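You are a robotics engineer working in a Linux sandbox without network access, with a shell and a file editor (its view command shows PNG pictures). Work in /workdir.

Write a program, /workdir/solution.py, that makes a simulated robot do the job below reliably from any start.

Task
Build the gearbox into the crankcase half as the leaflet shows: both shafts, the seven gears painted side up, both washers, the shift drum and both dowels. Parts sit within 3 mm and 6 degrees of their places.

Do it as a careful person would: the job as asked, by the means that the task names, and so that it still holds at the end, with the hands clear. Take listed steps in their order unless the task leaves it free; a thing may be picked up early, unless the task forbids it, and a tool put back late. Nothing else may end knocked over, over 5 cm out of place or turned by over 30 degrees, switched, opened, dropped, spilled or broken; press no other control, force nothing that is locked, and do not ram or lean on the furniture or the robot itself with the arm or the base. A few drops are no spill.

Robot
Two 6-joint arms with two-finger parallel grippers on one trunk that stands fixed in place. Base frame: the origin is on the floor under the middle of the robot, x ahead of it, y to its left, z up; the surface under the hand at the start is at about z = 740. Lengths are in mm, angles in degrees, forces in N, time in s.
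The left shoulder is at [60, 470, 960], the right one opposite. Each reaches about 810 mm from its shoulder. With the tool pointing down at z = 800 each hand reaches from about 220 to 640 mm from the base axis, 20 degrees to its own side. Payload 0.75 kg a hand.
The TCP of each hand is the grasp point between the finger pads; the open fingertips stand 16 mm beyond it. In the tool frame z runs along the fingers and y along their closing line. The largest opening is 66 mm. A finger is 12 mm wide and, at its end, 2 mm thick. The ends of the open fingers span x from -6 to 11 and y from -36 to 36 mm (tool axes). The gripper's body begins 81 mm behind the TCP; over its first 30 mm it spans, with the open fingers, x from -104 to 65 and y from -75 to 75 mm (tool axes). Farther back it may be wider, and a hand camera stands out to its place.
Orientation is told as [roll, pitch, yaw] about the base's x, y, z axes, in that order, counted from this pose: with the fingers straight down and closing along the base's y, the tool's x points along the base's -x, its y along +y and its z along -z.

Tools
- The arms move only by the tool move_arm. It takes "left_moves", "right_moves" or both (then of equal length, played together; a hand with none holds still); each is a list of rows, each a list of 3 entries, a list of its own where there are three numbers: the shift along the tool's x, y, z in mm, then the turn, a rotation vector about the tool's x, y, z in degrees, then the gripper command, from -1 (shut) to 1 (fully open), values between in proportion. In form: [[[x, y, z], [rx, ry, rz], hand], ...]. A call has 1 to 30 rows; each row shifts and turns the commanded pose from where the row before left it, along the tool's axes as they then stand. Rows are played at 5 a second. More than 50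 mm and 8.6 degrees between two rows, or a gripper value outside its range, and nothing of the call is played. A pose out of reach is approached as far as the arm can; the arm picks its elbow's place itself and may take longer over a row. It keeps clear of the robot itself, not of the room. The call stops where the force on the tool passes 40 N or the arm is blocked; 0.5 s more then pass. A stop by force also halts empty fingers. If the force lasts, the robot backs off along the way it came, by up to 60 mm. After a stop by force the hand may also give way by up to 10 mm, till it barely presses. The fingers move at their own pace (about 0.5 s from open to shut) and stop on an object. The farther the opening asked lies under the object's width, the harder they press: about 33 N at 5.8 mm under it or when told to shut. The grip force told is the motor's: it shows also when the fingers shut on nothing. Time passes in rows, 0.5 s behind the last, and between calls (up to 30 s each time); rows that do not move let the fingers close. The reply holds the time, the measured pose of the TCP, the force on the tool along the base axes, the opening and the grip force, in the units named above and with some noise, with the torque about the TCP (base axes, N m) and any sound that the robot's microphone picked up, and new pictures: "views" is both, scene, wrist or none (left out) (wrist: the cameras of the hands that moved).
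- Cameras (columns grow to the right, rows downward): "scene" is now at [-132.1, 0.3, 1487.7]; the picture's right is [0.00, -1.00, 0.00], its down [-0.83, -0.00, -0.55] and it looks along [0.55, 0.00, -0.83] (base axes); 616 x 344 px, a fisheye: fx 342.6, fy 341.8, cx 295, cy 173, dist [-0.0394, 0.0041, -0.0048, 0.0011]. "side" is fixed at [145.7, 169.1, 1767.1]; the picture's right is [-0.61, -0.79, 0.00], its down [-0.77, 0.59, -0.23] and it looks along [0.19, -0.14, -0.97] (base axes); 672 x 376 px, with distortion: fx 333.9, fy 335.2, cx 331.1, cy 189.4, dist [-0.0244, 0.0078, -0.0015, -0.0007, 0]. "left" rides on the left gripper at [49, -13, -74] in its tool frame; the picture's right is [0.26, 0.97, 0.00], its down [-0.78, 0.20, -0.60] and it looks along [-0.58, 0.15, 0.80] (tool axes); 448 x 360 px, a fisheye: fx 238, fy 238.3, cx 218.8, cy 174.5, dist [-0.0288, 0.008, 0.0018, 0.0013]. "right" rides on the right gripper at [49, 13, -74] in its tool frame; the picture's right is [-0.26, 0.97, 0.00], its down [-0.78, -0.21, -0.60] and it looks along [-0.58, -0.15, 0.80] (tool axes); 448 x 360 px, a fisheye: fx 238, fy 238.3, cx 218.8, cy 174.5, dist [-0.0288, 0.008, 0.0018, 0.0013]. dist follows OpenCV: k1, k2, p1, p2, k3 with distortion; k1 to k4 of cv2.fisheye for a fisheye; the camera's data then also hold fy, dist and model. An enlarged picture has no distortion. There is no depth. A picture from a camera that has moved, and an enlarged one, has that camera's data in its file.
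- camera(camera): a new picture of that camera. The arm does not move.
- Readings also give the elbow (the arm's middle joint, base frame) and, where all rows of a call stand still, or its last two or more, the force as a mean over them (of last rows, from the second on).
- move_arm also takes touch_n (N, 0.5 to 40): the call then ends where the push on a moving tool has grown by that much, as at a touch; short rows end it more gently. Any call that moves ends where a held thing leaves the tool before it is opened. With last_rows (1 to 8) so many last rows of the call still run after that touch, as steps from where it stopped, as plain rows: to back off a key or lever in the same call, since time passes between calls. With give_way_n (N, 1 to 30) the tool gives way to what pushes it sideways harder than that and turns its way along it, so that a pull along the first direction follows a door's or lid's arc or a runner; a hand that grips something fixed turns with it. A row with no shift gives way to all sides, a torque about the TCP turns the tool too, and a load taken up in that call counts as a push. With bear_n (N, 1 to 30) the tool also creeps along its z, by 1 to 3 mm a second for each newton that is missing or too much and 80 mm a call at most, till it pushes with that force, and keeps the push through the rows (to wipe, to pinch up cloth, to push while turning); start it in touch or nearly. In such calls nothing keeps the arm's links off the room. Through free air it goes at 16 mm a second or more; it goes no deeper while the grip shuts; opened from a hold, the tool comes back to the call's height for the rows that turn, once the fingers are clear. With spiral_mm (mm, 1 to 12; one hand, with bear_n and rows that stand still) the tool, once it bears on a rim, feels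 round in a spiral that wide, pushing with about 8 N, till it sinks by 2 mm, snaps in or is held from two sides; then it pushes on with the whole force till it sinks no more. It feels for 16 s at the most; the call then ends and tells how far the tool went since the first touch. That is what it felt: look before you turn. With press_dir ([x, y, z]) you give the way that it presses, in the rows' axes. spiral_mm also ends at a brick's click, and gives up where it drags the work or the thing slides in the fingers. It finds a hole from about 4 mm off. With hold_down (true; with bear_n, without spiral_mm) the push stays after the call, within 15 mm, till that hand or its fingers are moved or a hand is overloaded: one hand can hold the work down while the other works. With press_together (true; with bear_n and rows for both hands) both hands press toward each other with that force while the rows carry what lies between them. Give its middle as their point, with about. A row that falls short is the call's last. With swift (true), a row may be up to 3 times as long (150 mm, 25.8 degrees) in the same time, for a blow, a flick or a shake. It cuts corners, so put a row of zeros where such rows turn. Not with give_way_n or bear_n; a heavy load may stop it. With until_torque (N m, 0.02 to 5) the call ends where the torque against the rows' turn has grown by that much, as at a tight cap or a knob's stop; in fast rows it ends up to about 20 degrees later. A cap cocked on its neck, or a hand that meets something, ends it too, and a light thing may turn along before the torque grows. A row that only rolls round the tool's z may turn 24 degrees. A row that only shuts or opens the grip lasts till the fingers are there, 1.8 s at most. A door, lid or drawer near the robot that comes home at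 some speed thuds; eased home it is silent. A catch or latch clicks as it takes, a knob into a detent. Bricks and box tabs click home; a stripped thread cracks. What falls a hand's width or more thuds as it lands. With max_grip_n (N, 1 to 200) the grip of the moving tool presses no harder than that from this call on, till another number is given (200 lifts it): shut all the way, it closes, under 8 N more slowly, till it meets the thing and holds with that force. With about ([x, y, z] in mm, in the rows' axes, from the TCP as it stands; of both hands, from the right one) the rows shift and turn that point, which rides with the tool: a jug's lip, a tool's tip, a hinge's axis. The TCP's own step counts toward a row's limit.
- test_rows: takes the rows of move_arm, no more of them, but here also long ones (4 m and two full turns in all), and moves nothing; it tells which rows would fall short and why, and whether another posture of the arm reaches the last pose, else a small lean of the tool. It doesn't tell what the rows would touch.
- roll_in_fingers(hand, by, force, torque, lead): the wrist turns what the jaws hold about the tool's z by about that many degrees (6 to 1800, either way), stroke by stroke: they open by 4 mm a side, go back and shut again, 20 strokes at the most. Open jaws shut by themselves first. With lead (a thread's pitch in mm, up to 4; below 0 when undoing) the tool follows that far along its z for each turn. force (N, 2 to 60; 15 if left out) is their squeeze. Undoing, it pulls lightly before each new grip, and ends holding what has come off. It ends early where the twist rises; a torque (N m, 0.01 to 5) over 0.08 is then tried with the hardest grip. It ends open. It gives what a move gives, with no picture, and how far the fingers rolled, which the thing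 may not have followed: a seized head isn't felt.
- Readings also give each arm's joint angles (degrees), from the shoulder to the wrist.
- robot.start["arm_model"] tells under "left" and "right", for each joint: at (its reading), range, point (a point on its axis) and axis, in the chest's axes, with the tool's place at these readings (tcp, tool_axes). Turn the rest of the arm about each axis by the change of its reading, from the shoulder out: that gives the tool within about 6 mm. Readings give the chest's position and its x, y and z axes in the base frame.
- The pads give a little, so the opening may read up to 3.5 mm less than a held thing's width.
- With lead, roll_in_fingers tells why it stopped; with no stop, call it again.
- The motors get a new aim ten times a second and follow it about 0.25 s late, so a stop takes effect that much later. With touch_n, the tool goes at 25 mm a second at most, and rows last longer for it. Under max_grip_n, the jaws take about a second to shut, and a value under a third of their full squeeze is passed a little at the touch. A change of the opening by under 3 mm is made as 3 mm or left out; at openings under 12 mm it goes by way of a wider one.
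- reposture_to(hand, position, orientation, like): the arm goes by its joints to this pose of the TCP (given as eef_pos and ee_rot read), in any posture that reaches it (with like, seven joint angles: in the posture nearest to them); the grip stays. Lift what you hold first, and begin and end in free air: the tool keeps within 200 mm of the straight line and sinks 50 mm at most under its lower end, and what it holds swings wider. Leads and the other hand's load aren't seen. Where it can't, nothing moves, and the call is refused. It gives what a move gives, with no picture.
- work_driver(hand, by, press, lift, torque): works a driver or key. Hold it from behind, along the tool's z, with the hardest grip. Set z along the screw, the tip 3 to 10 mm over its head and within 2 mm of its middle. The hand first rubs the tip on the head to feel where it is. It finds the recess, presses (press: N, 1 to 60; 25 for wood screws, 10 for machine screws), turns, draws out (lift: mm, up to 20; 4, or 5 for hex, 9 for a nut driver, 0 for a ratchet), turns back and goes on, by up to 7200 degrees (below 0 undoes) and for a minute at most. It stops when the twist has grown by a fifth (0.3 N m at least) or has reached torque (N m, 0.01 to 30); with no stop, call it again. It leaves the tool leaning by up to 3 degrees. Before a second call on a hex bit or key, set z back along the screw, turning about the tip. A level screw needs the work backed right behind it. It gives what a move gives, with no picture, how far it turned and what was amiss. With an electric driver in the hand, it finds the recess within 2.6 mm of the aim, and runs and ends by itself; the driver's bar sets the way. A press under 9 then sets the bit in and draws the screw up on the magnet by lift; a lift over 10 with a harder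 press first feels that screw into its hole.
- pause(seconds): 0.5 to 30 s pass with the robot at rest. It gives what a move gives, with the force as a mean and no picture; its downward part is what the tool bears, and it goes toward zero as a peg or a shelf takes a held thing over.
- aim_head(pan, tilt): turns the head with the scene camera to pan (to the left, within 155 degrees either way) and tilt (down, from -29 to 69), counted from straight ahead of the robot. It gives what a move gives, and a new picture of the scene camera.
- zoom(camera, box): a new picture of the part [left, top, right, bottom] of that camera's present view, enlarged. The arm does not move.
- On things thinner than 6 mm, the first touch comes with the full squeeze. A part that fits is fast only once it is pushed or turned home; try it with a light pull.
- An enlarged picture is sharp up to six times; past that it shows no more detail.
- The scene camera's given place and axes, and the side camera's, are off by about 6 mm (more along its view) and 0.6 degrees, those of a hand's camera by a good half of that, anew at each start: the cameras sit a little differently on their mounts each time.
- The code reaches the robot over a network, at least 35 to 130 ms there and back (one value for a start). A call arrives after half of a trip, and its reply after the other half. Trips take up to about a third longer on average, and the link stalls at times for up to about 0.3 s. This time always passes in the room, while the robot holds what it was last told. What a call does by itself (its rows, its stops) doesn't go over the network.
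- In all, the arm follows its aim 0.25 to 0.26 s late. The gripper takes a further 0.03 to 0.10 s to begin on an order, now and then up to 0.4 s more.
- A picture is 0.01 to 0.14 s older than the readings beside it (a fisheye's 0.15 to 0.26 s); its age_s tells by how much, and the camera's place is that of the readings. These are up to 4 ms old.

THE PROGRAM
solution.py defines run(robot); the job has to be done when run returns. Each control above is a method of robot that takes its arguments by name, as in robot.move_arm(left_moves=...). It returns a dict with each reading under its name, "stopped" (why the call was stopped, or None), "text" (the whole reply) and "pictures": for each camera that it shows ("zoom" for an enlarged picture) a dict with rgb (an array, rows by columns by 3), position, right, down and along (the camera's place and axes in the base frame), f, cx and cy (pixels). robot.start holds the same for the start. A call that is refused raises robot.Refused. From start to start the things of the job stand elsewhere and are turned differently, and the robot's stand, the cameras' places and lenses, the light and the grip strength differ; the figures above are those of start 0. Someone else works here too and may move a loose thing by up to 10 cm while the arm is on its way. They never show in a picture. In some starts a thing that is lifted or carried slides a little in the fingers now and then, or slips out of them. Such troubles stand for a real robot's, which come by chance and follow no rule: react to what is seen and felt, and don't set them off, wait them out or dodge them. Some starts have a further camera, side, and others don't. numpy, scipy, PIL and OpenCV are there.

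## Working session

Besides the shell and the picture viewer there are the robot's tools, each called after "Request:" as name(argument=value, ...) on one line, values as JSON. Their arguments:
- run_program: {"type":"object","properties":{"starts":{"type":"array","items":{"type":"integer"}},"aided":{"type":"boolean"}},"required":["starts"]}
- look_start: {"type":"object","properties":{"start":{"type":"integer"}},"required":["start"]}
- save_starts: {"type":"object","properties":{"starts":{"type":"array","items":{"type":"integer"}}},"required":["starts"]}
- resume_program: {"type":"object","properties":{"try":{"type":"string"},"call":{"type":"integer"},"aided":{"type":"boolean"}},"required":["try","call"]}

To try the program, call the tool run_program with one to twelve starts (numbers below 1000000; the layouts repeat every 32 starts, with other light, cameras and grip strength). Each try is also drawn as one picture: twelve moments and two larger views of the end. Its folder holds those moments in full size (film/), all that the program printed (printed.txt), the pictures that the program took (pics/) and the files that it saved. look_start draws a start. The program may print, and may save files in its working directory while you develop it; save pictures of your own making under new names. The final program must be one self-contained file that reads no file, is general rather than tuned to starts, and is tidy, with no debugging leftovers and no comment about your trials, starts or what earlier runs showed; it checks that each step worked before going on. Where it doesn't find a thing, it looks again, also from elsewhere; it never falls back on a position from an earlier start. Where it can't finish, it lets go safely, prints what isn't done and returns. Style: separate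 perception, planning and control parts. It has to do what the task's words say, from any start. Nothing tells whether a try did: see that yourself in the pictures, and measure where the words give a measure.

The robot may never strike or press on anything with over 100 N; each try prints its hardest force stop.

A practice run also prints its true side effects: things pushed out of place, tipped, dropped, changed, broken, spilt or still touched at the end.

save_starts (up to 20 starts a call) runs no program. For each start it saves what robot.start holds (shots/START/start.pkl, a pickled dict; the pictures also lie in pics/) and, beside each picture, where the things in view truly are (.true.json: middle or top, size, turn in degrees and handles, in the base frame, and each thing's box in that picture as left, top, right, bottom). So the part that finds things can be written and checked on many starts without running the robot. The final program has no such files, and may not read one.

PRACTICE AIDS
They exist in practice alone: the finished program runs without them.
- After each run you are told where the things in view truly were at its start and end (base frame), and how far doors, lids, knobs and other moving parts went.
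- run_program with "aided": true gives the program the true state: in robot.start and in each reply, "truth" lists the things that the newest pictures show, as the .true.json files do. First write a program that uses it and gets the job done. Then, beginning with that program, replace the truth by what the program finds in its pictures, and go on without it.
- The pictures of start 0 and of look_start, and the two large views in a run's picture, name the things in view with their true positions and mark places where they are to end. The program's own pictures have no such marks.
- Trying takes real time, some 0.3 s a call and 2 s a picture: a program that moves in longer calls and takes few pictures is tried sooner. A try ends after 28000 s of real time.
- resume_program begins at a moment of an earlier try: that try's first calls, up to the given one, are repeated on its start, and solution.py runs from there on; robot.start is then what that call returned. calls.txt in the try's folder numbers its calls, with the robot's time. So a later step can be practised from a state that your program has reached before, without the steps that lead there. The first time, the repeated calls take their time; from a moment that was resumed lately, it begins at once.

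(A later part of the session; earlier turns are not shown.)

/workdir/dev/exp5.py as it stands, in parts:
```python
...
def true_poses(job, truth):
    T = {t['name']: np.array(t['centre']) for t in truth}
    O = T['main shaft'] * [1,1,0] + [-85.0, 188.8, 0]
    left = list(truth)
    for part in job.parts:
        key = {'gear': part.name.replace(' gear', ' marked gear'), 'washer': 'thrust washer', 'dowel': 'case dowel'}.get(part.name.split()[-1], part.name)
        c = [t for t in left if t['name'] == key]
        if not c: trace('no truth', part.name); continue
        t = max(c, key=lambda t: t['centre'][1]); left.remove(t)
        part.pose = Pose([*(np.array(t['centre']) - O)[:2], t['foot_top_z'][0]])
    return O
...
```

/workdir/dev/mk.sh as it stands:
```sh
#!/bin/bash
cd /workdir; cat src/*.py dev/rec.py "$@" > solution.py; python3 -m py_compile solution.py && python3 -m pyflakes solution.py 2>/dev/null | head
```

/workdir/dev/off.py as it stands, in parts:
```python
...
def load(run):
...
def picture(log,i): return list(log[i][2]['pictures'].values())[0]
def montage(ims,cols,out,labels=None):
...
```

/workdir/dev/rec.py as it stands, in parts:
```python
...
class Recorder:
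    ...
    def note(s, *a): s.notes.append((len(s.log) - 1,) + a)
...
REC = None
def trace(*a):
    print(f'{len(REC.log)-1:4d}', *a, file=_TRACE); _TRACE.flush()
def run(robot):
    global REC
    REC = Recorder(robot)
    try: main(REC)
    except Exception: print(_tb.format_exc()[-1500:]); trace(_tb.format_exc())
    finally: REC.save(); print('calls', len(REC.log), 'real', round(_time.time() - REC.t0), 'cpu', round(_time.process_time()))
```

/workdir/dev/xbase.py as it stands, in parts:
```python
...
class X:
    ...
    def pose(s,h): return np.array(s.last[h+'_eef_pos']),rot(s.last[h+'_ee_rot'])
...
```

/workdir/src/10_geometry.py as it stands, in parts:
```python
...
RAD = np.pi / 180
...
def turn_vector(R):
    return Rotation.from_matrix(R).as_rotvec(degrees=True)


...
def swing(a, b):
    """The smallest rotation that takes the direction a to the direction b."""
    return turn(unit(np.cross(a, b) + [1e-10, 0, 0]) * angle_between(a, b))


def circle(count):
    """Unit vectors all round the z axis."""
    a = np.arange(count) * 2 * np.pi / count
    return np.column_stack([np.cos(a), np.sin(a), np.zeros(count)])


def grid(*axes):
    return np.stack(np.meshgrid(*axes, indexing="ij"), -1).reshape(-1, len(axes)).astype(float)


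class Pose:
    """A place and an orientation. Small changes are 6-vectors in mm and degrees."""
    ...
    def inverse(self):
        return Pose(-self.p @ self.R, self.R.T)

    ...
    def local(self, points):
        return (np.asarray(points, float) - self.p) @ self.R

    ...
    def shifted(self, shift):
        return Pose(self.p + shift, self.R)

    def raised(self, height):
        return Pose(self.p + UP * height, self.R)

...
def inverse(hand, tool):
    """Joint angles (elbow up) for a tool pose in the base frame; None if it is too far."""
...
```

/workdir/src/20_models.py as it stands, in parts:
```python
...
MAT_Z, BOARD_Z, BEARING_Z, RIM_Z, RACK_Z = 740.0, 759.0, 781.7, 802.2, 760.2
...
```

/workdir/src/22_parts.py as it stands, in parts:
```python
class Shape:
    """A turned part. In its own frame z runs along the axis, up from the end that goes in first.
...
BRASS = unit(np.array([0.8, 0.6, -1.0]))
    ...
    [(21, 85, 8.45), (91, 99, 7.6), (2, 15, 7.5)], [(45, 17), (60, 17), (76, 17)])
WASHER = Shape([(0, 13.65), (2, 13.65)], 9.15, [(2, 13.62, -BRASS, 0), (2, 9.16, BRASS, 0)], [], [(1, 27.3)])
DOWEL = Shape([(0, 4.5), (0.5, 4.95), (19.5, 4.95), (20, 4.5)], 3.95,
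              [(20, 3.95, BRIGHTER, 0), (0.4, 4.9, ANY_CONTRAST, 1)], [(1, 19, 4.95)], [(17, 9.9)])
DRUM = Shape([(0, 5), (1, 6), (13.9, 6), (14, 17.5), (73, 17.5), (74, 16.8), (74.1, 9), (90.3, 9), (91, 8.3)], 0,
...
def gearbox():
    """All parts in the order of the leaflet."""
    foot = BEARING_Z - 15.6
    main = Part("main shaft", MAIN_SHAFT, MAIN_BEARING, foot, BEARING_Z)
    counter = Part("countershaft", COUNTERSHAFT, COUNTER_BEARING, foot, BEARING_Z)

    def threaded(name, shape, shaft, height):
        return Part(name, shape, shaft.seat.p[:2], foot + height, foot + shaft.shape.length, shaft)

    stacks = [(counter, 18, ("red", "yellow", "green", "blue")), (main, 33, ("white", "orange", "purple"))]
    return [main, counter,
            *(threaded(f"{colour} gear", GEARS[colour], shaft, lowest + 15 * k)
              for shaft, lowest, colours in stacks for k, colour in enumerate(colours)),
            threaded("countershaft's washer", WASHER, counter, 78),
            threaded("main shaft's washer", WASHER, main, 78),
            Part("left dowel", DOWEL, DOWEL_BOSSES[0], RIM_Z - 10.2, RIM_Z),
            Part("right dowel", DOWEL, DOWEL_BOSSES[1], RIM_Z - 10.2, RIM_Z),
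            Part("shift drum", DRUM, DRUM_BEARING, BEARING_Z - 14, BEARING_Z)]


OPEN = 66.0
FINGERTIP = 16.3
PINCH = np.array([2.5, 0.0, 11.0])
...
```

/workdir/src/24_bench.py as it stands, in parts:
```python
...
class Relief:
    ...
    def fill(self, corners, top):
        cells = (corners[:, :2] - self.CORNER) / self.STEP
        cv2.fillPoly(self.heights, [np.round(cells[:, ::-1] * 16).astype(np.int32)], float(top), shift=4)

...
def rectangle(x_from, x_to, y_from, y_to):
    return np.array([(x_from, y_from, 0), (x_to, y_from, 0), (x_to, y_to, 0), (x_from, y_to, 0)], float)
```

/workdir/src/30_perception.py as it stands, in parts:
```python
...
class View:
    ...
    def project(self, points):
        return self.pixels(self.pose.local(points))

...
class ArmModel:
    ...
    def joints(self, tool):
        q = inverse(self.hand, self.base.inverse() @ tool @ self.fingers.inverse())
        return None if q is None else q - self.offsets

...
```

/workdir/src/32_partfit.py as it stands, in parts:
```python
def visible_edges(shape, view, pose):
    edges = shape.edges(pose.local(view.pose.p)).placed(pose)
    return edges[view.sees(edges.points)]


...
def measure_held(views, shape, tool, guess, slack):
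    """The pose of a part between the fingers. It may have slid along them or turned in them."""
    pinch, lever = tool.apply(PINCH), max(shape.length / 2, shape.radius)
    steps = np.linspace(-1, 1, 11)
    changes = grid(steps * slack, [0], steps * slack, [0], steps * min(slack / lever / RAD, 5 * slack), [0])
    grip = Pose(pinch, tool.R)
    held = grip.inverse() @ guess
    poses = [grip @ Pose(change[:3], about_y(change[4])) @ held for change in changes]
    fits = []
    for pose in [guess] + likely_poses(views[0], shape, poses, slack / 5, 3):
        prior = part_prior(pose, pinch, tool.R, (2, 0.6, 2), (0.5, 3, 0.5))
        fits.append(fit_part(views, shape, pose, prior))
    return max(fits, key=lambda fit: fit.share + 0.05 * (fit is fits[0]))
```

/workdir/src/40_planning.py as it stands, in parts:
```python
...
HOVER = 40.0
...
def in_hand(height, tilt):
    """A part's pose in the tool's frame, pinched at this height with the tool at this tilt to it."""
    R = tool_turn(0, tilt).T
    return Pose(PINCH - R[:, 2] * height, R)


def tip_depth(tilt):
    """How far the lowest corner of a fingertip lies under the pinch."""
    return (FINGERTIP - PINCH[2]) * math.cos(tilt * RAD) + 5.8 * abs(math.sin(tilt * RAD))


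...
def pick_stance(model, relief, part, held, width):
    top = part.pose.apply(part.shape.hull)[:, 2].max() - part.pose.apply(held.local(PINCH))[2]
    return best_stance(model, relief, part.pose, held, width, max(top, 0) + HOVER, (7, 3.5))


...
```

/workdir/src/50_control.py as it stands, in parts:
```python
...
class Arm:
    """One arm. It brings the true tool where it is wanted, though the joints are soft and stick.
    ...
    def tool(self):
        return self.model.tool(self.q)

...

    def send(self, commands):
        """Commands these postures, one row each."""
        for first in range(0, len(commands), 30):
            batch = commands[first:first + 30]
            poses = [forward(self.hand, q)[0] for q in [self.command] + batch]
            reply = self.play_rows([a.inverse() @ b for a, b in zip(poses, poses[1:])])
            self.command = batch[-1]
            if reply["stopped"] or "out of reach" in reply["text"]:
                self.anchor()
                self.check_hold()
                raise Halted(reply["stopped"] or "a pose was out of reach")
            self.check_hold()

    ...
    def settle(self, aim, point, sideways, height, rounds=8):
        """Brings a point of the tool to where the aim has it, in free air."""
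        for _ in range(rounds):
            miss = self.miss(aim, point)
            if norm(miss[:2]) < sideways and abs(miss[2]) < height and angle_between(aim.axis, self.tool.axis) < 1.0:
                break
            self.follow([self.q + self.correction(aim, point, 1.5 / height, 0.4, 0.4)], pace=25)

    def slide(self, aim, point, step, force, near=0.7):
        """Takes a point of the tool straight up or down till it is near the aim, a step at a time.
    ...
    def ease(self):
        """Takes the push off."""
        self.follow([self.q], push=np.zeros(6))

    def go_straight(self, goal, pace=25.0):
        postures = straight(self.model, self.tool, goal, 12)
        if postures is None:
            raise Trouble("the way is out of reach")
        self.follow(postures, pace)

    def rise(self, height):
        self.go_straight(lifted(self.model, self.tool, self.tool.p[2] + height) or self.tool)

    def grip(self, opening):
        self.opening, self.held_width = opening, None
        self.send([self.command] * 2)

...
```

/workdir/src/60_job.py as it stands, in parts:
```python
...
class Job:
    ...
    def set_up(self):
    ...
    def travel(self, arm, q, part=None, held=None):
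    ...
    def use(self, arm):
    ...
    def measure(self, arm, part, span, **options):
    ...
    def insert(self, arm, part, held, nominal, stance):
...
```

```bash
cd /workdir && for s in 0 6 18 28; do echo == $s; grep -v "  move" runs/013_start$s/trace.txt | grep -v " look " | grep -v "shaft " | grep -E "dowel|drum|washer|felt|anch|feel|entered|down|over|TROU|STOP|grip|at part" | cut -c1-250 | sed 's/  */ /g' | head -70; done
```

```text
== 0
 8 plan left dowel 1.0278423164671904 ('right', array([-0.24, 0. , -0.97]), array([ 6.61, 0. , 27.5 ]))
 30 measure left dowel 50 67 47 67 [ -49.27 -289.78 740.25] [-0. 0. 1.] moved [-0.27 0.02 0.25]
 37 at part -0.8001363957048397 [1.51 0.64 0.8 ] [-6.5 -3.1 4. ]
 38 gripped 8.5 [ 0.5 -0.04 0.61] [-3. -1.6 4. ]
 41 held left dowel 27 28 shift [-0.07 -0.07 -1.69] turn [-0.07 -1.13 0.01] w 8.5
 47 over mouth [-0.15 -0.06 -5.81]
 52 entered 0.277617918173064 [-0.49 0.34 -4.48] [0.7 1.9 4.3]
 54 down 9.376813634772475 [-0.49 0. -3.38] [ 3.9 5.4 12.5]
 60 measure left dowel 27 41 31 43 [-59.19 106.53 789.2 ] [0. 0.02 1. ] moved [ 1.97 2.43 -2.8 ]
 60 plan right dowel 0.009661594782891188 ('right', array([ 0., 0., -1.]), array([ 2.5, 0. , 28. ]))
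 63 measure right dowel 44 67 59 67 [-133.24 -319.85 740.34] [ 0. -0. 1.] moved [-0.24 -0.05 0.34]
 70 at part -0.3500371026648281 [-0.14 -0.04 0.35] [1.6 2.3 4.1]
 71 gripped 8.5 [-0.03 0.35 0.55] [1.1 1.8 3.3]
 74 held right dowel 21 23 shift [ 0.56 -0.12 -1.04] turn [ 0.08 -0.44 -0. ] w 8.5
 77 over mouth [-0.43 -0.08 -4.15]
 80 entered 0.9591176200958671 [-0.3 0.2 -5.16] [2. 1.4 3.4]
 82 down 9.450130285168257 [-0.32 0.11 -3.45] [-0.9 -2.2 14.1]
 88 measure right dowel 40 45 31 43 [ -66.5 -109.38 788.76] [0.01 0.01 1. ] moved [ 1.7 1.73 -3.24]
 88 plan shift drum 0.08781817688587627 ('right', array([ 0.12, 0. , -0.99]), array([-4.45, 0. , 67.58]))
 91 measure shift drum 119 183 107 182 [-181.94 -177.54 738.4 ] [-0. -0.02 1. ] moved [ 1.06 1.26 -1.6 ]
 97 at part -0.7137886668707552 [0. 0.64 0.71] [1.7 0.7 2.2]
 98 gripped 34.2 [0.09 0.75 0.91] [ 1.1 -1.4 5.6]
 101 held shift drum 87 145 shift [ 3.61 -1.09 -1.94] turn [1.11 1.35 0.12] w 34.2
 104 over mouth [ 0.25 -0.3 -2.08]
 107 entered -0.19051387647482443 [-0.55 1.33 -7.81] [-6.5 -8.6 -0.5]
 110 down 6.8036869101963475 [-1.07 0.75 -0.8 ] [ 6.8 4.8 12.9]
 116 measure shift drum 129 182 94 181 [ 36.96 -77.47 775.75] [ 0. -0.04 1. ] moved [-1.08 0.58 8.05]
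 125 at part -0.5020036438860416 [0.17 0.05 0.5 ] [-4.9 -1.1 2.7]
 126 gripped 16.0 [-0.45 0.01 0.8 ] [-3.6 -0.2 3.3]
 139 over mouth [ 0.35 0.01 -2.86]
 143 entered 0.6980213779472706 [ -1.31 0.54 -10.3 ] [-2.9 -6.3 1.3]
 148 down 6.209922392112276 [-1.8 -0.17 -0.21] [ 2.2 -0.6 14.1]
 154 plan countershaft's washer 0.3338356591004696 ('right', array([ 0., 0., -1.]), array([ 2.5, 0. , 16.3]))
 157 measure countershaft's washer 78 81 64 81 [-132.83 -183.44 747.18] [0. 0. 1.] moved [0.17 0.36 0.18]
 163 at part -0.26410842873133333 [0.28 0.01 2.76] [-4.8 -3.8 3.1]
 164 gripped 26.2 [ 0.24 -0.92 2.59] [-3.6 -3.7 3.1]
 167 held countershaft's washer 41 68 shift [ 0.53 0.07 -1.84] turn [-0.12 -2.93 -0. ] w 26.2
 170 over mouth [-0.17 -0.39 -4.75]
 174 entered -0.03808825227349644 [ 0.05 0.31 -78.06] [3.1 1.5 3.5]
 182 down 2.775028255073721 [-0.11 -0.74 -2.78] [ 4.4 3.4 13.5]
 188 measure countershaft's washer 29 29 33 33 [ 0.82 -39. 786.77] [ 0. -0. 1.] moved [ 1.34 -0.77 2.77]
 197 at part -1.1521196228903818 [0.66 0.27 1.15] [-10.5 -6.2 1. ]
 198 gripped 16.1 [0.13 0.06 1.04] [-11.1 -6.3 2.1]
 213 over mouth [ 0.16 0.28 -5.1 ]
 219 entered 0.23548336504097733 [-1.63 -0.75 -9.84] [16. 18.2 -3.3]
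 225 down 6.596020621865932 [-2.51 -1.31 -0.6 ] [ 9.9 10.1 12.6]
 231 plan main shaft's washer 0.8217513768753892 ('right', array([ 0.12, 0. , -0.99]), array([ 0.37, 0. , 16.92]))
 234 measure main shaft's washer 81 81 68 81 [-151.21 -276.7 740.37] [-0. 0. 1.] moved [-0.21 0.1 0.37]
 242 at part 1.8604933500593006 [-1.12 -0.72 0.64] [ 2.1 -1. 16.3]
 243 gripped 26.2 [-0.91 -1.05 0.75] [ 3.4 0.8 18.2]
 244 STOPPED stopped in row 7 (right hand): the held thing left the tool; the commanded pose is now the measured one
 246 TROUBLE it left the fingers
== 6
 8 plan left dowel 0.0003791215397908625 ('left', array([ 0., 0., -1.]), array([ 2.5, 0. , 28. ]))
 28 measure left dowel 28 67 60 67 [-176.07 -32.63 740.56] [-0. -0. 1.] moved [0.93 0.17 0.56]
 33 at part -0.3545014617357083 [-0.07 -0.41 0.35] [ 3.8 -7.3 -0.5]
 34 gripped 8.7 [-0.4 -0.5 0.56] [ 4.2 -8.5 0.5]
 37 held left dowel 28 30 shift [ 2.03 -0.09 -0.93] turn [-0.02 -0.42 0. ] w 8.7
 42 over mouth [ 0.25 -0.32 -3.66]
 44 entered 7.025476460226514 [ -1.03 0.64 -11.23] [ 0.1 -0.2 9.1]
 45 STOPPED stopped in row 1 (left hand): it sank and bears again, or is held from two sides; the commanded pose is now the measured one
 45 felt [-58.41 101.93 822.73] ['time_s: 82.4', 'the left tool went since the first touch: [-1.8, 1.3, -6.9]', 'stopped in row 1 (left hand): it sank and bears again, or is held from two sides; the commanded pose is now the measured one']
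 47 anchored [-58.41 102.13 822.83]
 47 after feeling [ 0.59 -0.93 -4.32]
 50 down 9.182705069873009 [-1.26 0.15 -3.18] [-3.9 6.3 12.6]
 56 measure left dowel 23 45 21 44 [-60.67 103.71 789.56] [-0.01 -0.01 1. ] moved [ 0.49 -0.39 -2.44]
 56 plan right dowel 0.00021166162995402994 ('right', array([ 0., 0., -1.]), array([ 2.5, 0. , 28. ]))
 77 measure right dowel 49 67 55 67 [-106.51 -296.56 740.29] [ 0. -0. 1.] moved [0.49 0.24 0.29]
 82 at part -0.230605536269195 [-0.16 0.03 0.23] [0.8 0.2 3.4]
 83 gripped 8.7 [0.26 0.35 0.83] [-1.3 -1.6 6.3]
 86 held right dowel 19 21 shift [ 0.33 -0.23 -0.43] turn [ 0.36 -0. 0. ] w 8.7
 91 over mouth [ 0.08 -0.21 -3.86]
 95 entered 0.5553661462956825 [ 0.11 -0.54 -4.76] [0.8 1.5 4.6]
 97 down 8.653898053823127 [-0.6 -0.79 -2.65] [ 3.6 3.8 11.5]
 103 measure right dowel 29 43 33 43 [ -66.66 -109.86 789.7 ] [0.01 0.01 1. ] moved [ 1.54 1.25 -2.3 ]
 103 plan shift drum 0.1581317547966129 ('right', array([-0.24, 0. , -0.97]), array([16.29, 0. , 66.31]))
 106 measure shift drum 115 178 106 177 [-179.98 -170.31 740.19] [0. 0. 1.] moved [0.02 0.49 0.19]
 112 at part 0.20791023703327483 [ 0.02 0.2 -0.21] [1.5 1.3 4.1]
 113 gripped 34.3 [0.02 0.4 0.09] [-1.9 -2.9 7.1]
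 116 held shift drum 104 150 shift [-0.77 -0.05 -0.7 ] turn [ 0.07 -0.96 -0.02] w 34.3
 123 over mouth [ 0.2 -0.13 -2.16]
 126 entered -0.8297579970410425 [-0.33 -0.76 -7.17] [4.1 5.5 0.7]
 129 down 7.268857280342672 [-1.17 -1.78 -1.27] [ 6.5 6.5 11.2]
 135 measure shift drum 107 175 115 175 [ 38.08 -77.71 768.57] [ 0. -0. 1.] moved [0.04 0.34 0.87]
 144 at part 0.08399710676837913 [ 0.32 0.19 -0.08] [1.9 2.1 4.2]
 145 gripped 16.2 [0.29 0.27 0.4 ] [2.2 1.4 6.9]
 158 over mouth [-0.22 -0.03 -3.91]
 161 entered -0.09967776375162885 [ 0.11 -0.77 -9.5 ] [3.6 4.1 1.4]
 165 down 6.716021826800102 [-0.54 -1.41 -0.72] [ 3.5 6. 11.2]
 171 plan countershaft's washer 3.0420304443229265 ('right', array([ 0.24, 0. , -0.97]), array([-1.88, 0. , 17.35]))
 174 measure countershaft's washer 79 81 59 81 [-129.67 -166.97 741.09] [0. 0. 1.] moved [ 0.33 -0.17 1.09]
 179 at part 0.6879068458141546 [0.17 0.24 1.81] [-6.9 -5.5 5.7]
 180 gripped 26.2 [-0.99 -0.61 1.79] [-4.8 -4.2 3.3]
 184 held countershaft's washer 11 58 shift [-0.02 0.08 -2.64] turn [-0.02 -5.54 0.01] w 26.2
 189 over mouth [ 0.16 -0.2 -3.38]
 191 entered 0.750099944231124 [ 1.09 0.33 -78.85] [5.1 7.2 1.9]
 201 down 1.5538039978249572 [-1.21 -1.54 -1.55] [-4.6 -1.5 15. ]
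 207 measure countershaft's washer 37 40 41 41 [ 0.52 -39.06 787.05] [0. 0. 1.] moved [ 0.44 -0.41 3.05]
 216 at part -0.5055509369516358 [-0.04 -0.39 0.51] [1.7 1.3 3.6]
 217 gripped 16.3 [ 0.05 -0.49 0.8 ] [-2.4 -0.3 6.2]
 235 over mouth [-0.23 0.43 -5.29]
 238 entered -2.425674180465876 [ 0.79 0.44 -7.17] [-14.7 -13.7 -1.7]
 241 down 6.277748338948982 [-0.38 -4.12 -0.28] [ 5.4 5.5 11.3]
 247 plan main shaft's washer 4.584444854146771 ('right', array([ 0.44, 0. , -0.9 ]), array([-3.7 , 0. , 17.57]))
 250 measure main shaft's washer 80 81 59 81 [-177.09 -247.66 741.01] [-0. 0. 1.] moved [-0.09 1.14 1.01]
 256 at part 0.8525665595946066 [ 0.12 -0.05 1.65] [-5.4 -5.7 4.3]
 257 gripped 26.4 [-0.09 -0.36 2.16] [-6.7 -5.4 3. ]
 260 held main shaft's washer 56 60 shift [-0.32 -0.06 0.39] turn [ 0.19 -0.01 0.09] w 26.2
 263 over mouth [-0.4 0.02 -5.11]
 265 entered 1.4403991094055755 [ 0.4 -0.16 -80.54] [-15.3 -14.6 -1.7]
 272 down 1.4265196926327235 [ 0.62 0.32 -1.43] [-5.2 -6.9 6.3]
 278 measure main shaft's washer 14 27 34 35 [ 0.37 -0.56 799.99] [ 0. -0. 1.] moved [ 0.62 -0.84 0.99]
== 18
 8 plan left dowel 0.48566669534439366 ('left', array([-0.24, 0. , -0.97]), array([ 6.61, 0. , 27.5 ]))
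 28 measure left dowel 26 67 61 67 [-125.32 -51.79 740.39] [ 0. -0. 1.] moved [0.68 0.01 0.39]
 32 at part -1.8815151341078717 [ 0.38 -0.47 1.88] [-6.7 14.9 3.9]
 33 gripped 8.7 [-0.17 0.07 2.03] [-3.7 7.4 3.1]
 36 held left dowel 34 34 shift [ 0.72 -0.43 -0.97] turn [ 0.09 -0.5 -0.02] w 8.7
 41 over mouth [ 0.25 0.11 -3.6 ]
 44 entered 6.738012865708015 [ -0.76 0.39 -10.94] [0.2 0.8 7.3]
 45 STOPPED stopped in row 1 (left hand): it sank and bears again, or is held from two sides; the commanded pose is now the measured one
 45 felt [-60.36 102.96 820.68] ['time_s: 74.0', 'the left tool went since the first touch: [-0.5, 0.2, -7.9]', 'stopped in row 1 (left hand): it sank and bears again, or is held from two sides; the commanded pose is now the measured one']
 47 anchored [-60.45 103.05 820.99]
 47 after feeling [-0.01 0.61 -3.5 ]
 48 down 9.408566002616908 [-0.17 0.71 -3.41] [-0.4 -0.9 10.5]
 54 measure left dowel 32 43 44 51 [-61.48 105.03 795.73] [-0.01 0.01 1. ] moved [-0.32 0.93 3.73]
 54 plan right dowel 0.0040016917294878745 ('right', array([ 0., 0., -1.]), array([ 2.5, 0. , 28. ]))
 77 measure right dowel 25 66 51 66 [-186.58 -307.27 740.62] [ 0. -0. 1.] moved [0.42 0.53 0.62]
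 83 at part -0.002029732116966443 [0.45 0.72 0. ] [-3.8 -2. 4.5]
 84 gripped 8.7 [-0.45 -0.1 -0.2 ] [-4.6 -1.8 3.3]
 87 held right dowel 19 20 shift [-1.85 -0.01 2.27] turn [-0.05 -0.95 -0.01] w 8.7
 91 over mouth [ 0.34 0.18 -4.19]
 95 entered 1.305537487602237 [-0.5 -1.35 -5.51] [2.1 4.2 4.1]
 98 down 5.635667099364582 [-0.92 -1.87 0.36] [ 5.9 7. 13. ]
 104 measure right dowel 30 43 28 41 [ -65.53 -110.28 788.28] [0. 0.01 1. ] moved [ 2.67 0.83 -3.72]
 104 plan shift drum 0.03516564360026235 ('right', array([-0.12, 0. , -0.99]), array([ 9.45, 0. , 67.58]))
 107 measure shift drum 92 184 106 181 [-167.27 -149.44 740.61] [0.01 0. 1. ] moved [-0.27 1.36 0.61]
 116 at part 0.16026520913237619 [-0.45 -0.54 -0.16] [-1.4 -0.2 4.2]
 117 gripped 34.3 [-0.65 -0.76 -0.06] [0.9 1.7 9.2]
 120 held shift drum 90 142 shift [-0.13 0.21 0.07] turn [-0.19 0.2 0.02] w 34.3
 122 over mouth [ 0.13 0.16 -4.63]
 126 entered -0.16785903212280573 [ 0.59 -0.59 -7.83] [3. 4.4 1.1]
 130 down 6.518906253466298 [-0.63 -1.4 -0.52] [-1.8 1.4 12.5]
 136 measure shift drum 105 177 92 177 [ 38.17 -77.64 771.52] [-0.01 -0.01 1. ] moved [0.13 0.41 3.82]
 145 at part -0.10231277145032891 [0.06 0.63 0.1 ] [3. 0.4 3.4]
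 146 gripped 16.2 [0.06 0.7 0.5 ] [1.7 0.1 9. ]
 158 over mouth [ 0.18 0.26 -3.75]
 162 entered 0.3553265797658014 [ 0.35 0.1 -9.96] [-3.9 -3.6 1.4]
 166 down 7.670657062876103 [-0.97 -0.53 -1.67] [ 1. 2.7 10.9]
 172 plan countershaft's washer 1.0471604964841381 ('right', array([ 0.12, 0. , -0.99]), array([ 0.37, 0. , 16.92]))
 175 measure countershaft's washer 79 81 45 81 [-144.7 -142.77 741.51] [-0. -0. 1.] moved [-0.7 0.03 1.51]
 181 at part 1.0051648184305577 [0.66 0.7 1.49] [-4.2 -4.6 6.1]
 182 gripped 26.2 [-0.26 -0.35 1.59] [-2.3 -2.7 5.9]
 185 held countershaft's washer 12 46 shift [-2.7 0.17 2.09] turn [ 0.02 -7.84 -0.04] w 26.2
 191 over mouth [-0.32 -0.28 -4.43]
 194 entered 0.40809945949547455 [ 0.65 0.25 -74.51] [3. 4.2 3.5]
 201 down 0.29912931466105874 [ 2.1 -0.63 -0.3 ] [-6. -3.4 4.7]
 206 measure countershaft's washer 28 28 34 34 [ 0.15 -38.96 787.59] [0. 0. 1.] moved [-0.38 -0.17 3.59]
 215 at part 0.19955375363178973 [-0.27 0.15 -0.2 ] [2.2 0.8 3.7]
 216 gripped 16.2 [ 0.13 -0.17 1.3 ] [4.3 0.7 7.7]
 229 over mouth [ 0.15 -0.25 -4.07]
 231 entered -0.2832684277414046 [ 1.94 0.18 -9.32] [-14.3 -13.6 -2.1]
 234 down 8.191369389438933 [ 0.95 -2.44 -2.19] [-1.6 -0.5 10.1]
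 240 plan main shaft's washer 1.9148914657710465 ('right', array([ 0.24, 0. , -0.97]), array([-1.88, 0. , 17.35]))
 243 measure main shaft's washer 73 81 65 81 [-125.99 -275.96 740.23] [0. 0. 1.] moved [0.01 0.84 0.23]
 250 at part 1.4814506864562418 [-0.82 0.22 1.02] [ 1.1 0.1 13.4]
 251 gripped 26.2 [-0.55 -0.4 1.02] [ 2.7 1. 16.5]
 252 STOPPED stopped in row 5 (right hand): the held thing left the tool; the commanded pose is now the measured one
 254 TROUBLE it left the fingers
== 28
 8 plan left dowel 0.029548786201930036 ('left', array([ 0., 0., -1.]), array([ 2.5, 0. , 28. ]))
 28 measure left dowel 30 67 58 67 [-128.09 49.44 740.57] [ 0. -0. 1.] moved [-0.09 0.24 0.57]
 32 at part 0.2847511128777569 [ 0.3 -0.28 -0.28] [ 0.8 -3.2 3.4]
 33 gripped 8.5 [0.42 0.04 0.12] [ 1.9 -2.9 7.4]
 36 held left dowel 19 19 shift [ 0.4 0.62 -1.49] turn [-0.39 -0.57 0. ] w 8.5
 43 over mouth [-0.26 -0.28 -3.54]
 46 entered 0.19779725793046055 [-0.26 -0.62 -4.4 ] [-3.2 5.8 3.2]
 47 down 9.691958190270498 [-1.05 -0.16 -3.69] [-0.5 1.8 12.6]
 53 measure left dowel 34 45 27 43 [-59.6 102.47 788.74] [0.02 0.01 1. ] moved [ 1.56 -1.63 -3.26]
 53 plan right dowel 1.4563559586410397 ('left', array([-0.34, 0. , -0.94]), array([ 8.31, 0. , 26.97]))
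 56 measure right dowel 23 67 51 66 [140.78 40.29 740.32] [-0. -0. 1.] moved [-0.22 1.09 0.32]
 61 at part -0.48066482868387084 [-0.23 -0.16 0.48] [-3.6 5.1 3. ]
 62 gripped 8.5 [-0.18 -0.07 0.65] [-1.7 2.2 2.7]
 65 held right dowel 26 26 shift [-0.1 0.39 -0.94] turn [-0.6 -0.93 0.22] w 8.5
 68 over mouth [ 0.33 -0.17 -2.71]
 71 entered 0.22625509889940076 [-1.45 -0.59 -4.43] [-0.4 3.4 3.1]
 74 down 8.918847069451658 [-2.08 1.07 -2.92] [ 4. -3. 13.1]
 80 measure right dowel 32 43 29 41 [ -67.86 -115.62 788.22] [ 0.02 -0.01 1. ] moved [ 0.34 -4.51 -3.78]
 80 plan shift drum 0.06983819239138846 ('right', array([-0.12, 0. , -0.99]), array([ 9.45, 0. , 67.58]))
 103 measure shift drum 55 181 105 179 [-106.78 -106.93 740.52] [ 0. -0. 1.] moved [0.22 0.87 0.52]
 108 at part -0.06106719283275197 [0.11 0.03 0.06] [1.8 3.2 4.7]
 109 gripped 34.1 [ 0.07 -0.17 0.37] [ 2.1 4.8 10.2]
 112 held shift drum 99 149 shift [-0.05 -0.54 -0.18] turn [ 0.36 -0.78 -0.04] w 34.1
 117 over mouth [ 0.35 0.08 -3.56]
 121 entered 0.8303149705778878 [-0.91 -0.29 -8.83] [2.9 1.7 1.5]
 126 down 7.106018113094592 [-1.54 -1.13 -1.11] [ 7.9 7.6 11.8]
 132 measure shift drum 101 179 99 179 [ 37.98 -77.61 768.47] [ 0. -0. 1.] moved [-0.06 0.44 0.77]
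 141 at part -0.2131727614915917 [-0.11 -0.69 0.21] [3.5 1.7 3.8]
 142 gripped 15.9 [-0.02 -0.29 0.61] [-1.1 -0.4 6.4]
 156 over mouth [-0.07 0.05 -3.13]
 159 entered 0.8417846308578874 [ 0.25 -0.09 -10.44] [-6.5 -9.6 0. ]
 164 down 6.62839183703079 [-0.49 -0.37 -0.63] [-2.3 -0.4 12.1]
 170 plan countershaft's washer 1.5436987655653909 ('right', array([-0.12, 0. , -0.99]), array([ 4.63, 0. , 16.92]))
 173 measure countershaft's washer 63 81 51 81 [-171.88 -164.77 740.97] [ 0. -0. 1.] moved [-0.88 0.03 0.97]
 179 at part 2.5884165477110628 [ 0.36 0.67 -0.09] [ -4.6 -10.1 11.5]
 180 gripped 26.2 [-0.3 -1.94 0.11] [-4.6 -8.2 8.6]
 184 held countershaft's washer 43 71 shift [ 1.4 -0.08 0.48] turn [ 0.49 -0.59 -0.05] w 26.2
 186 over mouth [-0.04 -0.65 -6.3 ]
 191 entered -2.492345737962296 [ 0.43 -0.19 -75.61] [2. 2.6 3.7]
 198 down 0.8767012414118653 [-0.39 -0.08 -0.88] [13.2 19.3 0.2]
 203 measure countershaft's washer 32 34 31 31 [ 0.61 -38.85 786.96] [ 0. -0. 1.] moved [0.19 0.06 2.96]
 212 at part -0.7216967146678144 [0.57 0.39 0.72] [1.8 1.5 3.1]
 213 gripped 16.1 [0.26 0.37 0.91] [0.5 1.7 8.4]
 226 over mouth [ 0.4 0.03 -4.61]
 231 entered -1.2973745657614018 [-0.91 -0.57 -8.3 ] [5.1 5.4 2.4]
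 239 down 5.964722677652389 [-2.19 -3.13 0.04] [ 2.6 2.2 13.8]
 245 plan main shaft's washer 2.362331797497447 ('right', array([ 0.24, 0. , -0.97]), array([-1.88, 0. , 17.35]))
 248 measure main shaft's washer 62 81 76 81 [-169.79 -248.18 740.36] [-0. 0. 1.] moved [0.21 0.62 0.36]
 254 at part 2.042354748479056 [-0.19 -0.67 0.46] [ 1.9 0.8 13.3]
 255 gripped 26.3 [-0.29 -0.57 0.46] [-0.5 1.4 13.7]
 258 held main shaft's washer 39 69 shift [ 1.28 0.03 -0.66] turn [-0.1 0.2 -0.03] w 26.3
 260 over mouth [-0.35 0.17 -3.57]
 263 entered 0.9294087645711215 [ 0.44 1. -80.03] [ -8.3 -11.5 0.3]
 272 down 1.8220712183530168 [-1.12 -1.23 -1.82] [6.5 6.6 9.7]
 278 measure main shaft's washer 28 36 31 36 [ 0.46 -0.17 801.08] [-0. 0. 1.] moved [ 0.87 -0.66 2.08]
```

```bash
cd /workdir && cat > dev/fits.py <<'E'
import sys; sys.path.insert(0,'/workdir/dev')
from off import *
# usage: fits.py pattern run[:lo:hi] ...
pat=sys.argv[1]; ims=[];labs=[]
for spec in sys.argv[2:]:
    run,*rg=spec.split(':'); lo,hi=(int(rg[0]),int(rg[1])) if rg else (0,10**9)
    log,notes=load('/workdir/runs/'+run)
    for n in notes:
        if n[1]=='fit' and lo<=n[0]<=hi and re.search(pat,n[2]):
            p=picture(log,n[0]); im=p['rgb'].copy()
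            s=320/max(im.shape[:2]); im=cv2.resize(im,None,fx=s,fy=s,interpolation=cv2.INTER_AREA)
            im=np.clip(im*(170/max(np.percentile(im.mean(2),97),90)),0,255).astype(np.uint8)
            for x,y in n[-1]: cv2.circle(im,(int(round((x+.5)*s-.5)),int(round((y+.5)*s-.5))),1,(255,0,255),-1)
            ims.append(im); labs.append(f'{run[9:]}:{n[0]} {n[2]}')
montage(ims[:24],6 if len(ims)>12 else 4,'fits.png',labs[:24]); print(len(ims))
E
python3 dev/fits.py washer 013_start0 013_start6 013_start18 013_start28; awk '$1>=235 && $1<=246' runs/013_start0/trace.txt | sed 's/  */ /g'; awk '$1>=244 && $1<=254' runs/013_start18/trace.txt | sed 's/  */ /g'
```

```text
20
 235 move 1 [-148.56 -275.65 780.76] miss [-1.18 0.16 -1.14] F [0.9 2.7 3.5] lead [ 0.12 0.34 -0.04 -0.08 -0.23 0.54]
 236 move 1 [-149.41 -275.91 775.46] miss [ 0.06 0.73 -0.34] F [1.1 0.2 4. ] lead [ 0.38 0.26 -0. 0.11 -0.48 0.31]
 237 move 1 [-151.25 -275.72 764.25] miss [1.83 0.48 0.51] F [-4. -4.1 4.3] lead [ 0.24 0.14 -0.56 -0.08 -0.6 0.3 ]
 238 move 1 [-149.87 -275.54 762.68] miss [0.6 0.44 0.71] F [-4.7 -3.7 3.9] lead [-0.05 0.03 -0.53 -0.13 -0.55 0.06]
 239 move 1 [-149.21 -275. 760.38] miss [-0.04 -0.08 -0.16] F [-3.4 -4.1 3.2] lead [ 0.1 0.17 -0.59 -0.09 -0.42 0.21]
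 240 move 1 [-148.08 -274.23 758.98] miss [-1.18 -0.86 -1.06] F [0.4 0.9 4. ] lead [ 0.15 0.38 -0.3 -0.11 -0.3 0.28]
 241 move 1 [-148.33 -274.46 756.69] miss [-0.99 -0.68 -0.17] F [1.7 0.9 4.8] lead [ 0.19 0.31 0.01 0.07 -0.3 0.18]
 242 move 1 [-148.24 -274.44 756.49] miss [-1.11 -0.71 -1.86] F [ 2.1 -1. 16.3] lead [ 0.26 0.59 0.16 0.02 -0.79 0.27]
 242 at part 1.8604933500593006 [-1.12 -0.72 0.64] [ 2.1 -1. 16.3]
 243 gripped 26.2 [-0.91 -1.05 0.75] [ 3.4 0.8 18.2]
 244 STOPPED stopped in row 7 (right hand): the held thing left the tool; the commanded pose is now the measured one
 246 move 5 [-142.3 -266.58 867.76] miss [142.3 264.15 55.09] F [-0.4 0.3 2.2] lead [-0.01 -0.01 -0.03 -0. 0.05 -0.01]
 246 TROUBLE it left the fingers
 244 move 1 [-126.04 -274.11 779.31] miss [ 1.07 -0.37 -1.18] F [1.5 2.3 4.1] lead [-0.11 0.18 0.07 -0.37 -0.38 0.49]
 245 move 1 [-127.19 -275.02 764.27] miss [2.5 0.72 0.59] F [-6.1 -3.7 3. ] lead [-0.29 -0.02 -0.49 -0.37 -0.64 0.12]
 246 move 1 [-124.1 -273.51 762.68] miss [-0.31 -0.62 0.93] F [-7. -4.1 2.3] lead [-0.21 -0.17 -0.31 -0.52 -0.37 0.43]
 247 move 1 [-123.1 -273.87 760.1 ] miss [-1.3 -0.28 0.09] F [1.9 1.9 3.2] lead [-0.24 -0.16 0.27 -0.21 -0.34 0.15]
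 248 move 1 [-123.71 -274.25 757.69] miss [-0.73 0.11 -0.09] F [1.7 0.9 3.4] lead [ 0.07 -0.2 0.36 -0.1 -0.52 0.18]
 249 move 1 [-123.72 -274.34 756.59] miss [-0.73 0.22 -1.4 ] F [ 2.1 -0.9 9.6] lead [ 0.16 0.01 0.35 -0.2 -0.7 0.28]
 250 move 1 [-123.62 -274.34 756.49] miss [-0.82 0.22 -1.48] F [ 1.1 0.1 13.4] lead [ 0.21 0.16 0.37 -0.19 -0.87 0.39]
 250 at part 1.4814506864562418 [-0.82 0.22 1.02] [ 1.1 0.1 13.4]
 251 gripped 26.2 [-0.55 -0.4 1.02] [ 2.7 1. 16.5]
 252 STOPPED stopped in row 5 (right hand): the held thing left the tool; the commanded pose is now the measured one
 254 move 6 [-124.4 -274.27 842.03] miss [124.4 271.9 81.37] F [ 0.9 -0.5 3.4] lead [ 0.02 -0.2 0.04 -0.04 -0.05 0.03]
 254 TROUBLE it left the fingers
```

View /workdir/view/fits.png

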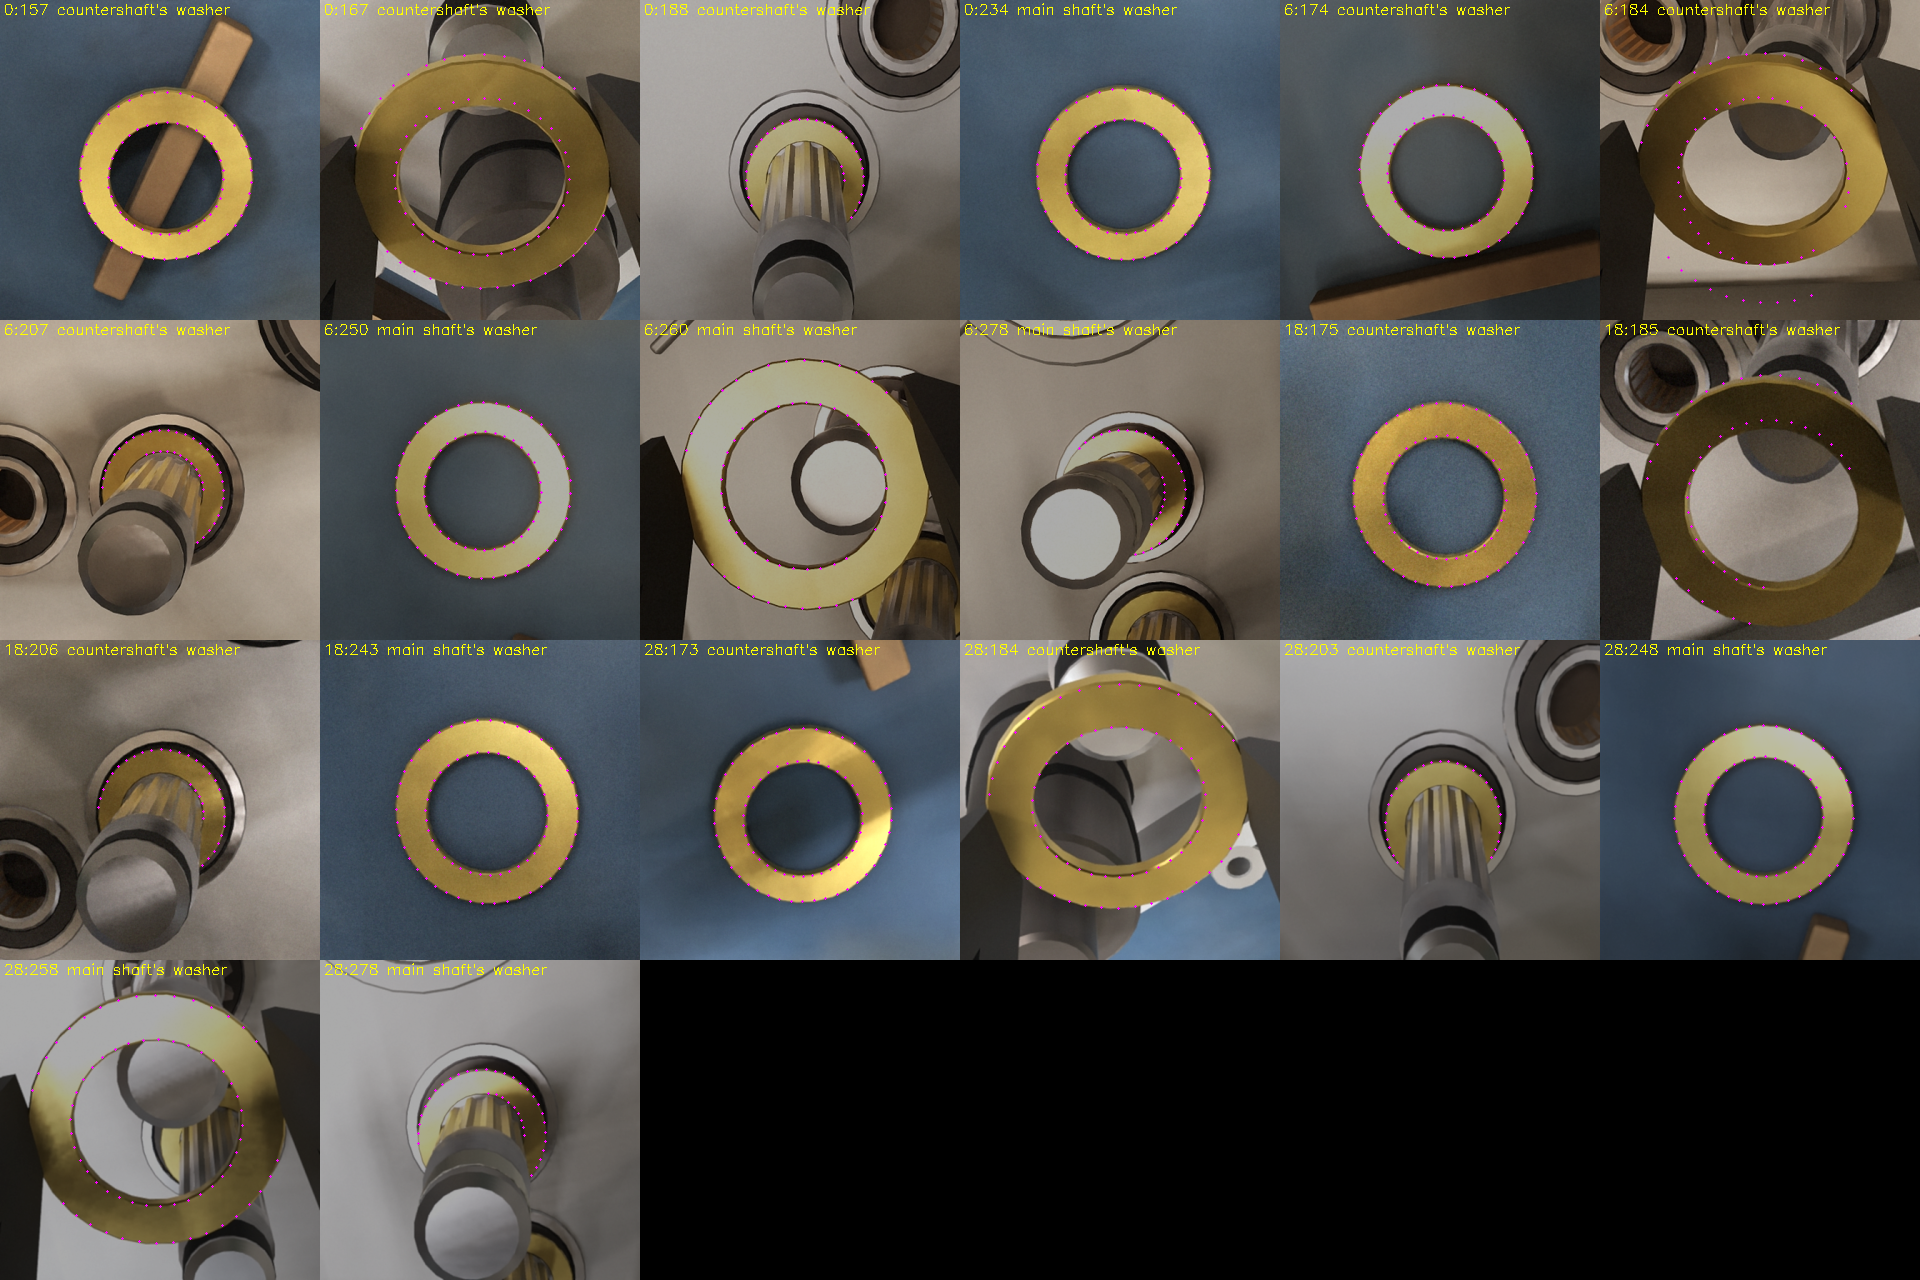

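```bash
cd /workdir && python3 - <<'E'
def sub(path, a, b, count=1):
    s=open(path).read()
    assert a in s, (path, a)
    open(path,'w').write(s.replace(a,b,count))
p='src/22_parts.py'
sub(p,'''WASHER = Shape([(0, 13.65), (2, 13.65)], 9.15, [(2, 13.62, -BRASS, 0), (2, 9.16, BRASS, 0)], [], [(1, 27.3)])''',
'''WASHER = Shape([(0, 13.65), (2, 13.65)], 9.15,
               [(0.2, 13.65, -BRASS, 1), (1.9, 13.65, -BRASS, -1), (1.9, 9.15, BRASS, 1), (0.2, 9.15, BRASS, -1)],
               [], [(1, 27.3)])''')
sub(p,'RIM_Z - 10.2, RIM_Z','RIM_Z - 8, RIM_Z',2)
sub(p,'def threaded','def threaded')
p='src/32_partfit.py'
sub(p,'''    changes = grid(steps * slack, [0], steps * slack, [0], steps * min(slack / lever / RAD, 5 * slack), [0])''','''    changes = grid(steps * slack, [0], steps * slack, [0], steps * min(slack / lever / RAD * (2 if shape is WASHER else 1), 8 * slack), [0])''')
p='src/50_control.py'
sub(p,'''    def send(self, commands):''','''    def send(self, commands, **options):''')
sub(p,'''zip(poses, poses[1:])])
            self.command = batch[-1]''','''zip(poses, poses[1:])], **options)
            self.command = batch[-1]''')
sub(p,'''    def grip(self, opening):
        self.opening, self.held_width = opening, None
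        self.send([self.command] * 2)''','''    def grip(self, opening, force=200):
        self.opening, self.held_width = opening, None
        self.send([self.command] * 2, max_grip_n=force)''')
E
cat > dev/base.py <<'E'
def show(part, view, pose):
    REC.note('fit', part.name, view.pose.p, view.pose.R, pose.p, pose.R, view.project(visible_edges(part.shape, view, pose).points))
def true_poses(job, truth):
    T = {t['name']: np.array(t['centre']) for t in truth}
    O = T['main shaft'] * [1,1,0] + [-85.0, 188.8, 0]
    left = list(truth)
    for part in job.parts:
        key = {'gear': part.name.replace(' gear', ' marked gear'), 'washer': 'thrust washer', 'dowel': 'case dowel'}.get(part.name.split()[-1], part.name)
        c = [t for t in left if t['name'] == key]
        if not c: trace('no truth', part.name); continue
        t = max(c, key=lambda t: t['centre'][1]); left.remove(t)
        part.pose = Pose([*(np.array(t['centre']) - O)[:2], t['foot_top_z'][0]])
    return O
_follow = Arm.follow
def follow(s, postures, *a, **k):
    try: _follow(s, postures, *a, **k)
    finally: trace('    move', len(postures), s.tool.p, 'miss', s.model.tool(postures[-1]).p - s.tool.p, 'F', s.force, 'lead', s.command - s.q, 'w', s.width)
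Arm.follow = follow
E
cat > dev/exp8.py <<'E'
def main(robot):
    job = Job(robot); truth = robot.start['truth']; job.set_up()
    truth = list({(t['name'], tuple(t['centre'])): t for t in list(truth) + list(robot.truth)}.values())
    true_poses(job, truth)
    job.bench.fill(rectangle(165, 420, -300, 160), 850); job.bench.fill(rectangle(230, 420, -300, 160), 1000)
    rng = np.random.default_rng(int(abs(robot.start['left_eef_pos'][0] * 10 + job.parts[2].pose.p[0])))
    arm = job.arms['right']; job.use(arm)
    relief = job.relief()
    ws = [p for p in job.parts[9:11] if p.pose is not None and p.pose.p[2] < 741]
    def cost(p):
        s = pick_stance(arm.model, job.relief(without=p), p, in_hand(5.3, 0), 27.3); return s.cost if s else 99
    part = min(ws, key=cost)
    for trial in range(12):
        tilt = rng.choice([0, 0, 7, -7, 14, -14]); shift = rng.choice([0, 1]); force = rng.choice([6, 12, 200]); eased = rng.choice([0, 1, 1])
        held = in_hand(tip_depth(tilt), tilt)
        held = held.shifted([PINCH[0] + shift * np.clip(tilt / 5, -3, 3) - held.p[0], 0, 0])
        held = held.shifted([0, 0, (FINGERTIP * 1.0 - held.local([[PINCH[0] + 5.8 * np.sign(tilt), 0, FINGERTIP]])[0, 2] * 0 - FINGERTIP)])
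        stance = pick_stance(arm.model, job.relief(without=part), part, held, 27.3)
        if not stance: continue
        try:
            arm.opening = OPEN
            job.travel(arm, arm.model.joints(stance.tool.raised(HOVER)))
            before = part.pose
            job.measure(arm, part, 15, lift=0.2)
            aim = stance.tool.shifted((part.pose.p - before.p) * [1, 1, 0]); part.pose.p[2] = 740
            arm.opening = stance.opening
            arm.settle(aim.raised(16), PINCH, 1.8, 6)
            arm.settle(aim.raised(6), PINCH, 0.9, 4)
            arm.slide(aim.raised(-4), PINCH, 2.5, 6.5, 0.5); F = arm.force[2]
            if eased: arm.ease()
            miss = arm.miss(aim, PINCH) @ arm.tool.R; F2 = arm.force[2]
            arm.grip(0, int(force))
            if force < 100: arm.send([arm.command] * 3)
            w = arm.held_width = arm.width
            h = arm.tool.inverse() @ part.pose; h.p[1] = 0
            res = 'tilt', int(tilt), 'shift', int(shift), 'force', int(force), 'eased', int(eased), 'F', F, F2, 'miss', miss, 'w', w
            q0 = arm.q
            try:
                arm.go_straight(aim.raised(45), 30); arm.go_straight(aim.raised(45).shifted([15, 15, 0]), 30); arm.follow([arm.model.joints(aim.raised(45))], still=3)
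                h2 = job.measure_held(arm, part, h)
                trace('RESULT ok', *res, 'turn', turn_vector(swing(h.axis, h2.axis))[1].round(1), 'shift', h2.p - h.p)
                arm.settle(aim.raised(10), PINCH, 1.5, 4); arm.slide(aim.raised(1.5), PINCH, 3, 6)
                part.pose = Pose([*(arm.tool @ h2).p[:2], 740])
            except Lost:
                trace('RESULT LOST', *res); part.pose = Pose([*before.p[:2], 740])
            arm.grip(stance.opening); arm.rise(30)
        except Trouble as e:
            trace('TROUBLE', e); return
E
dev/mk.sh dev/base.py dev/exp8.py
```

```text
(no output)
```

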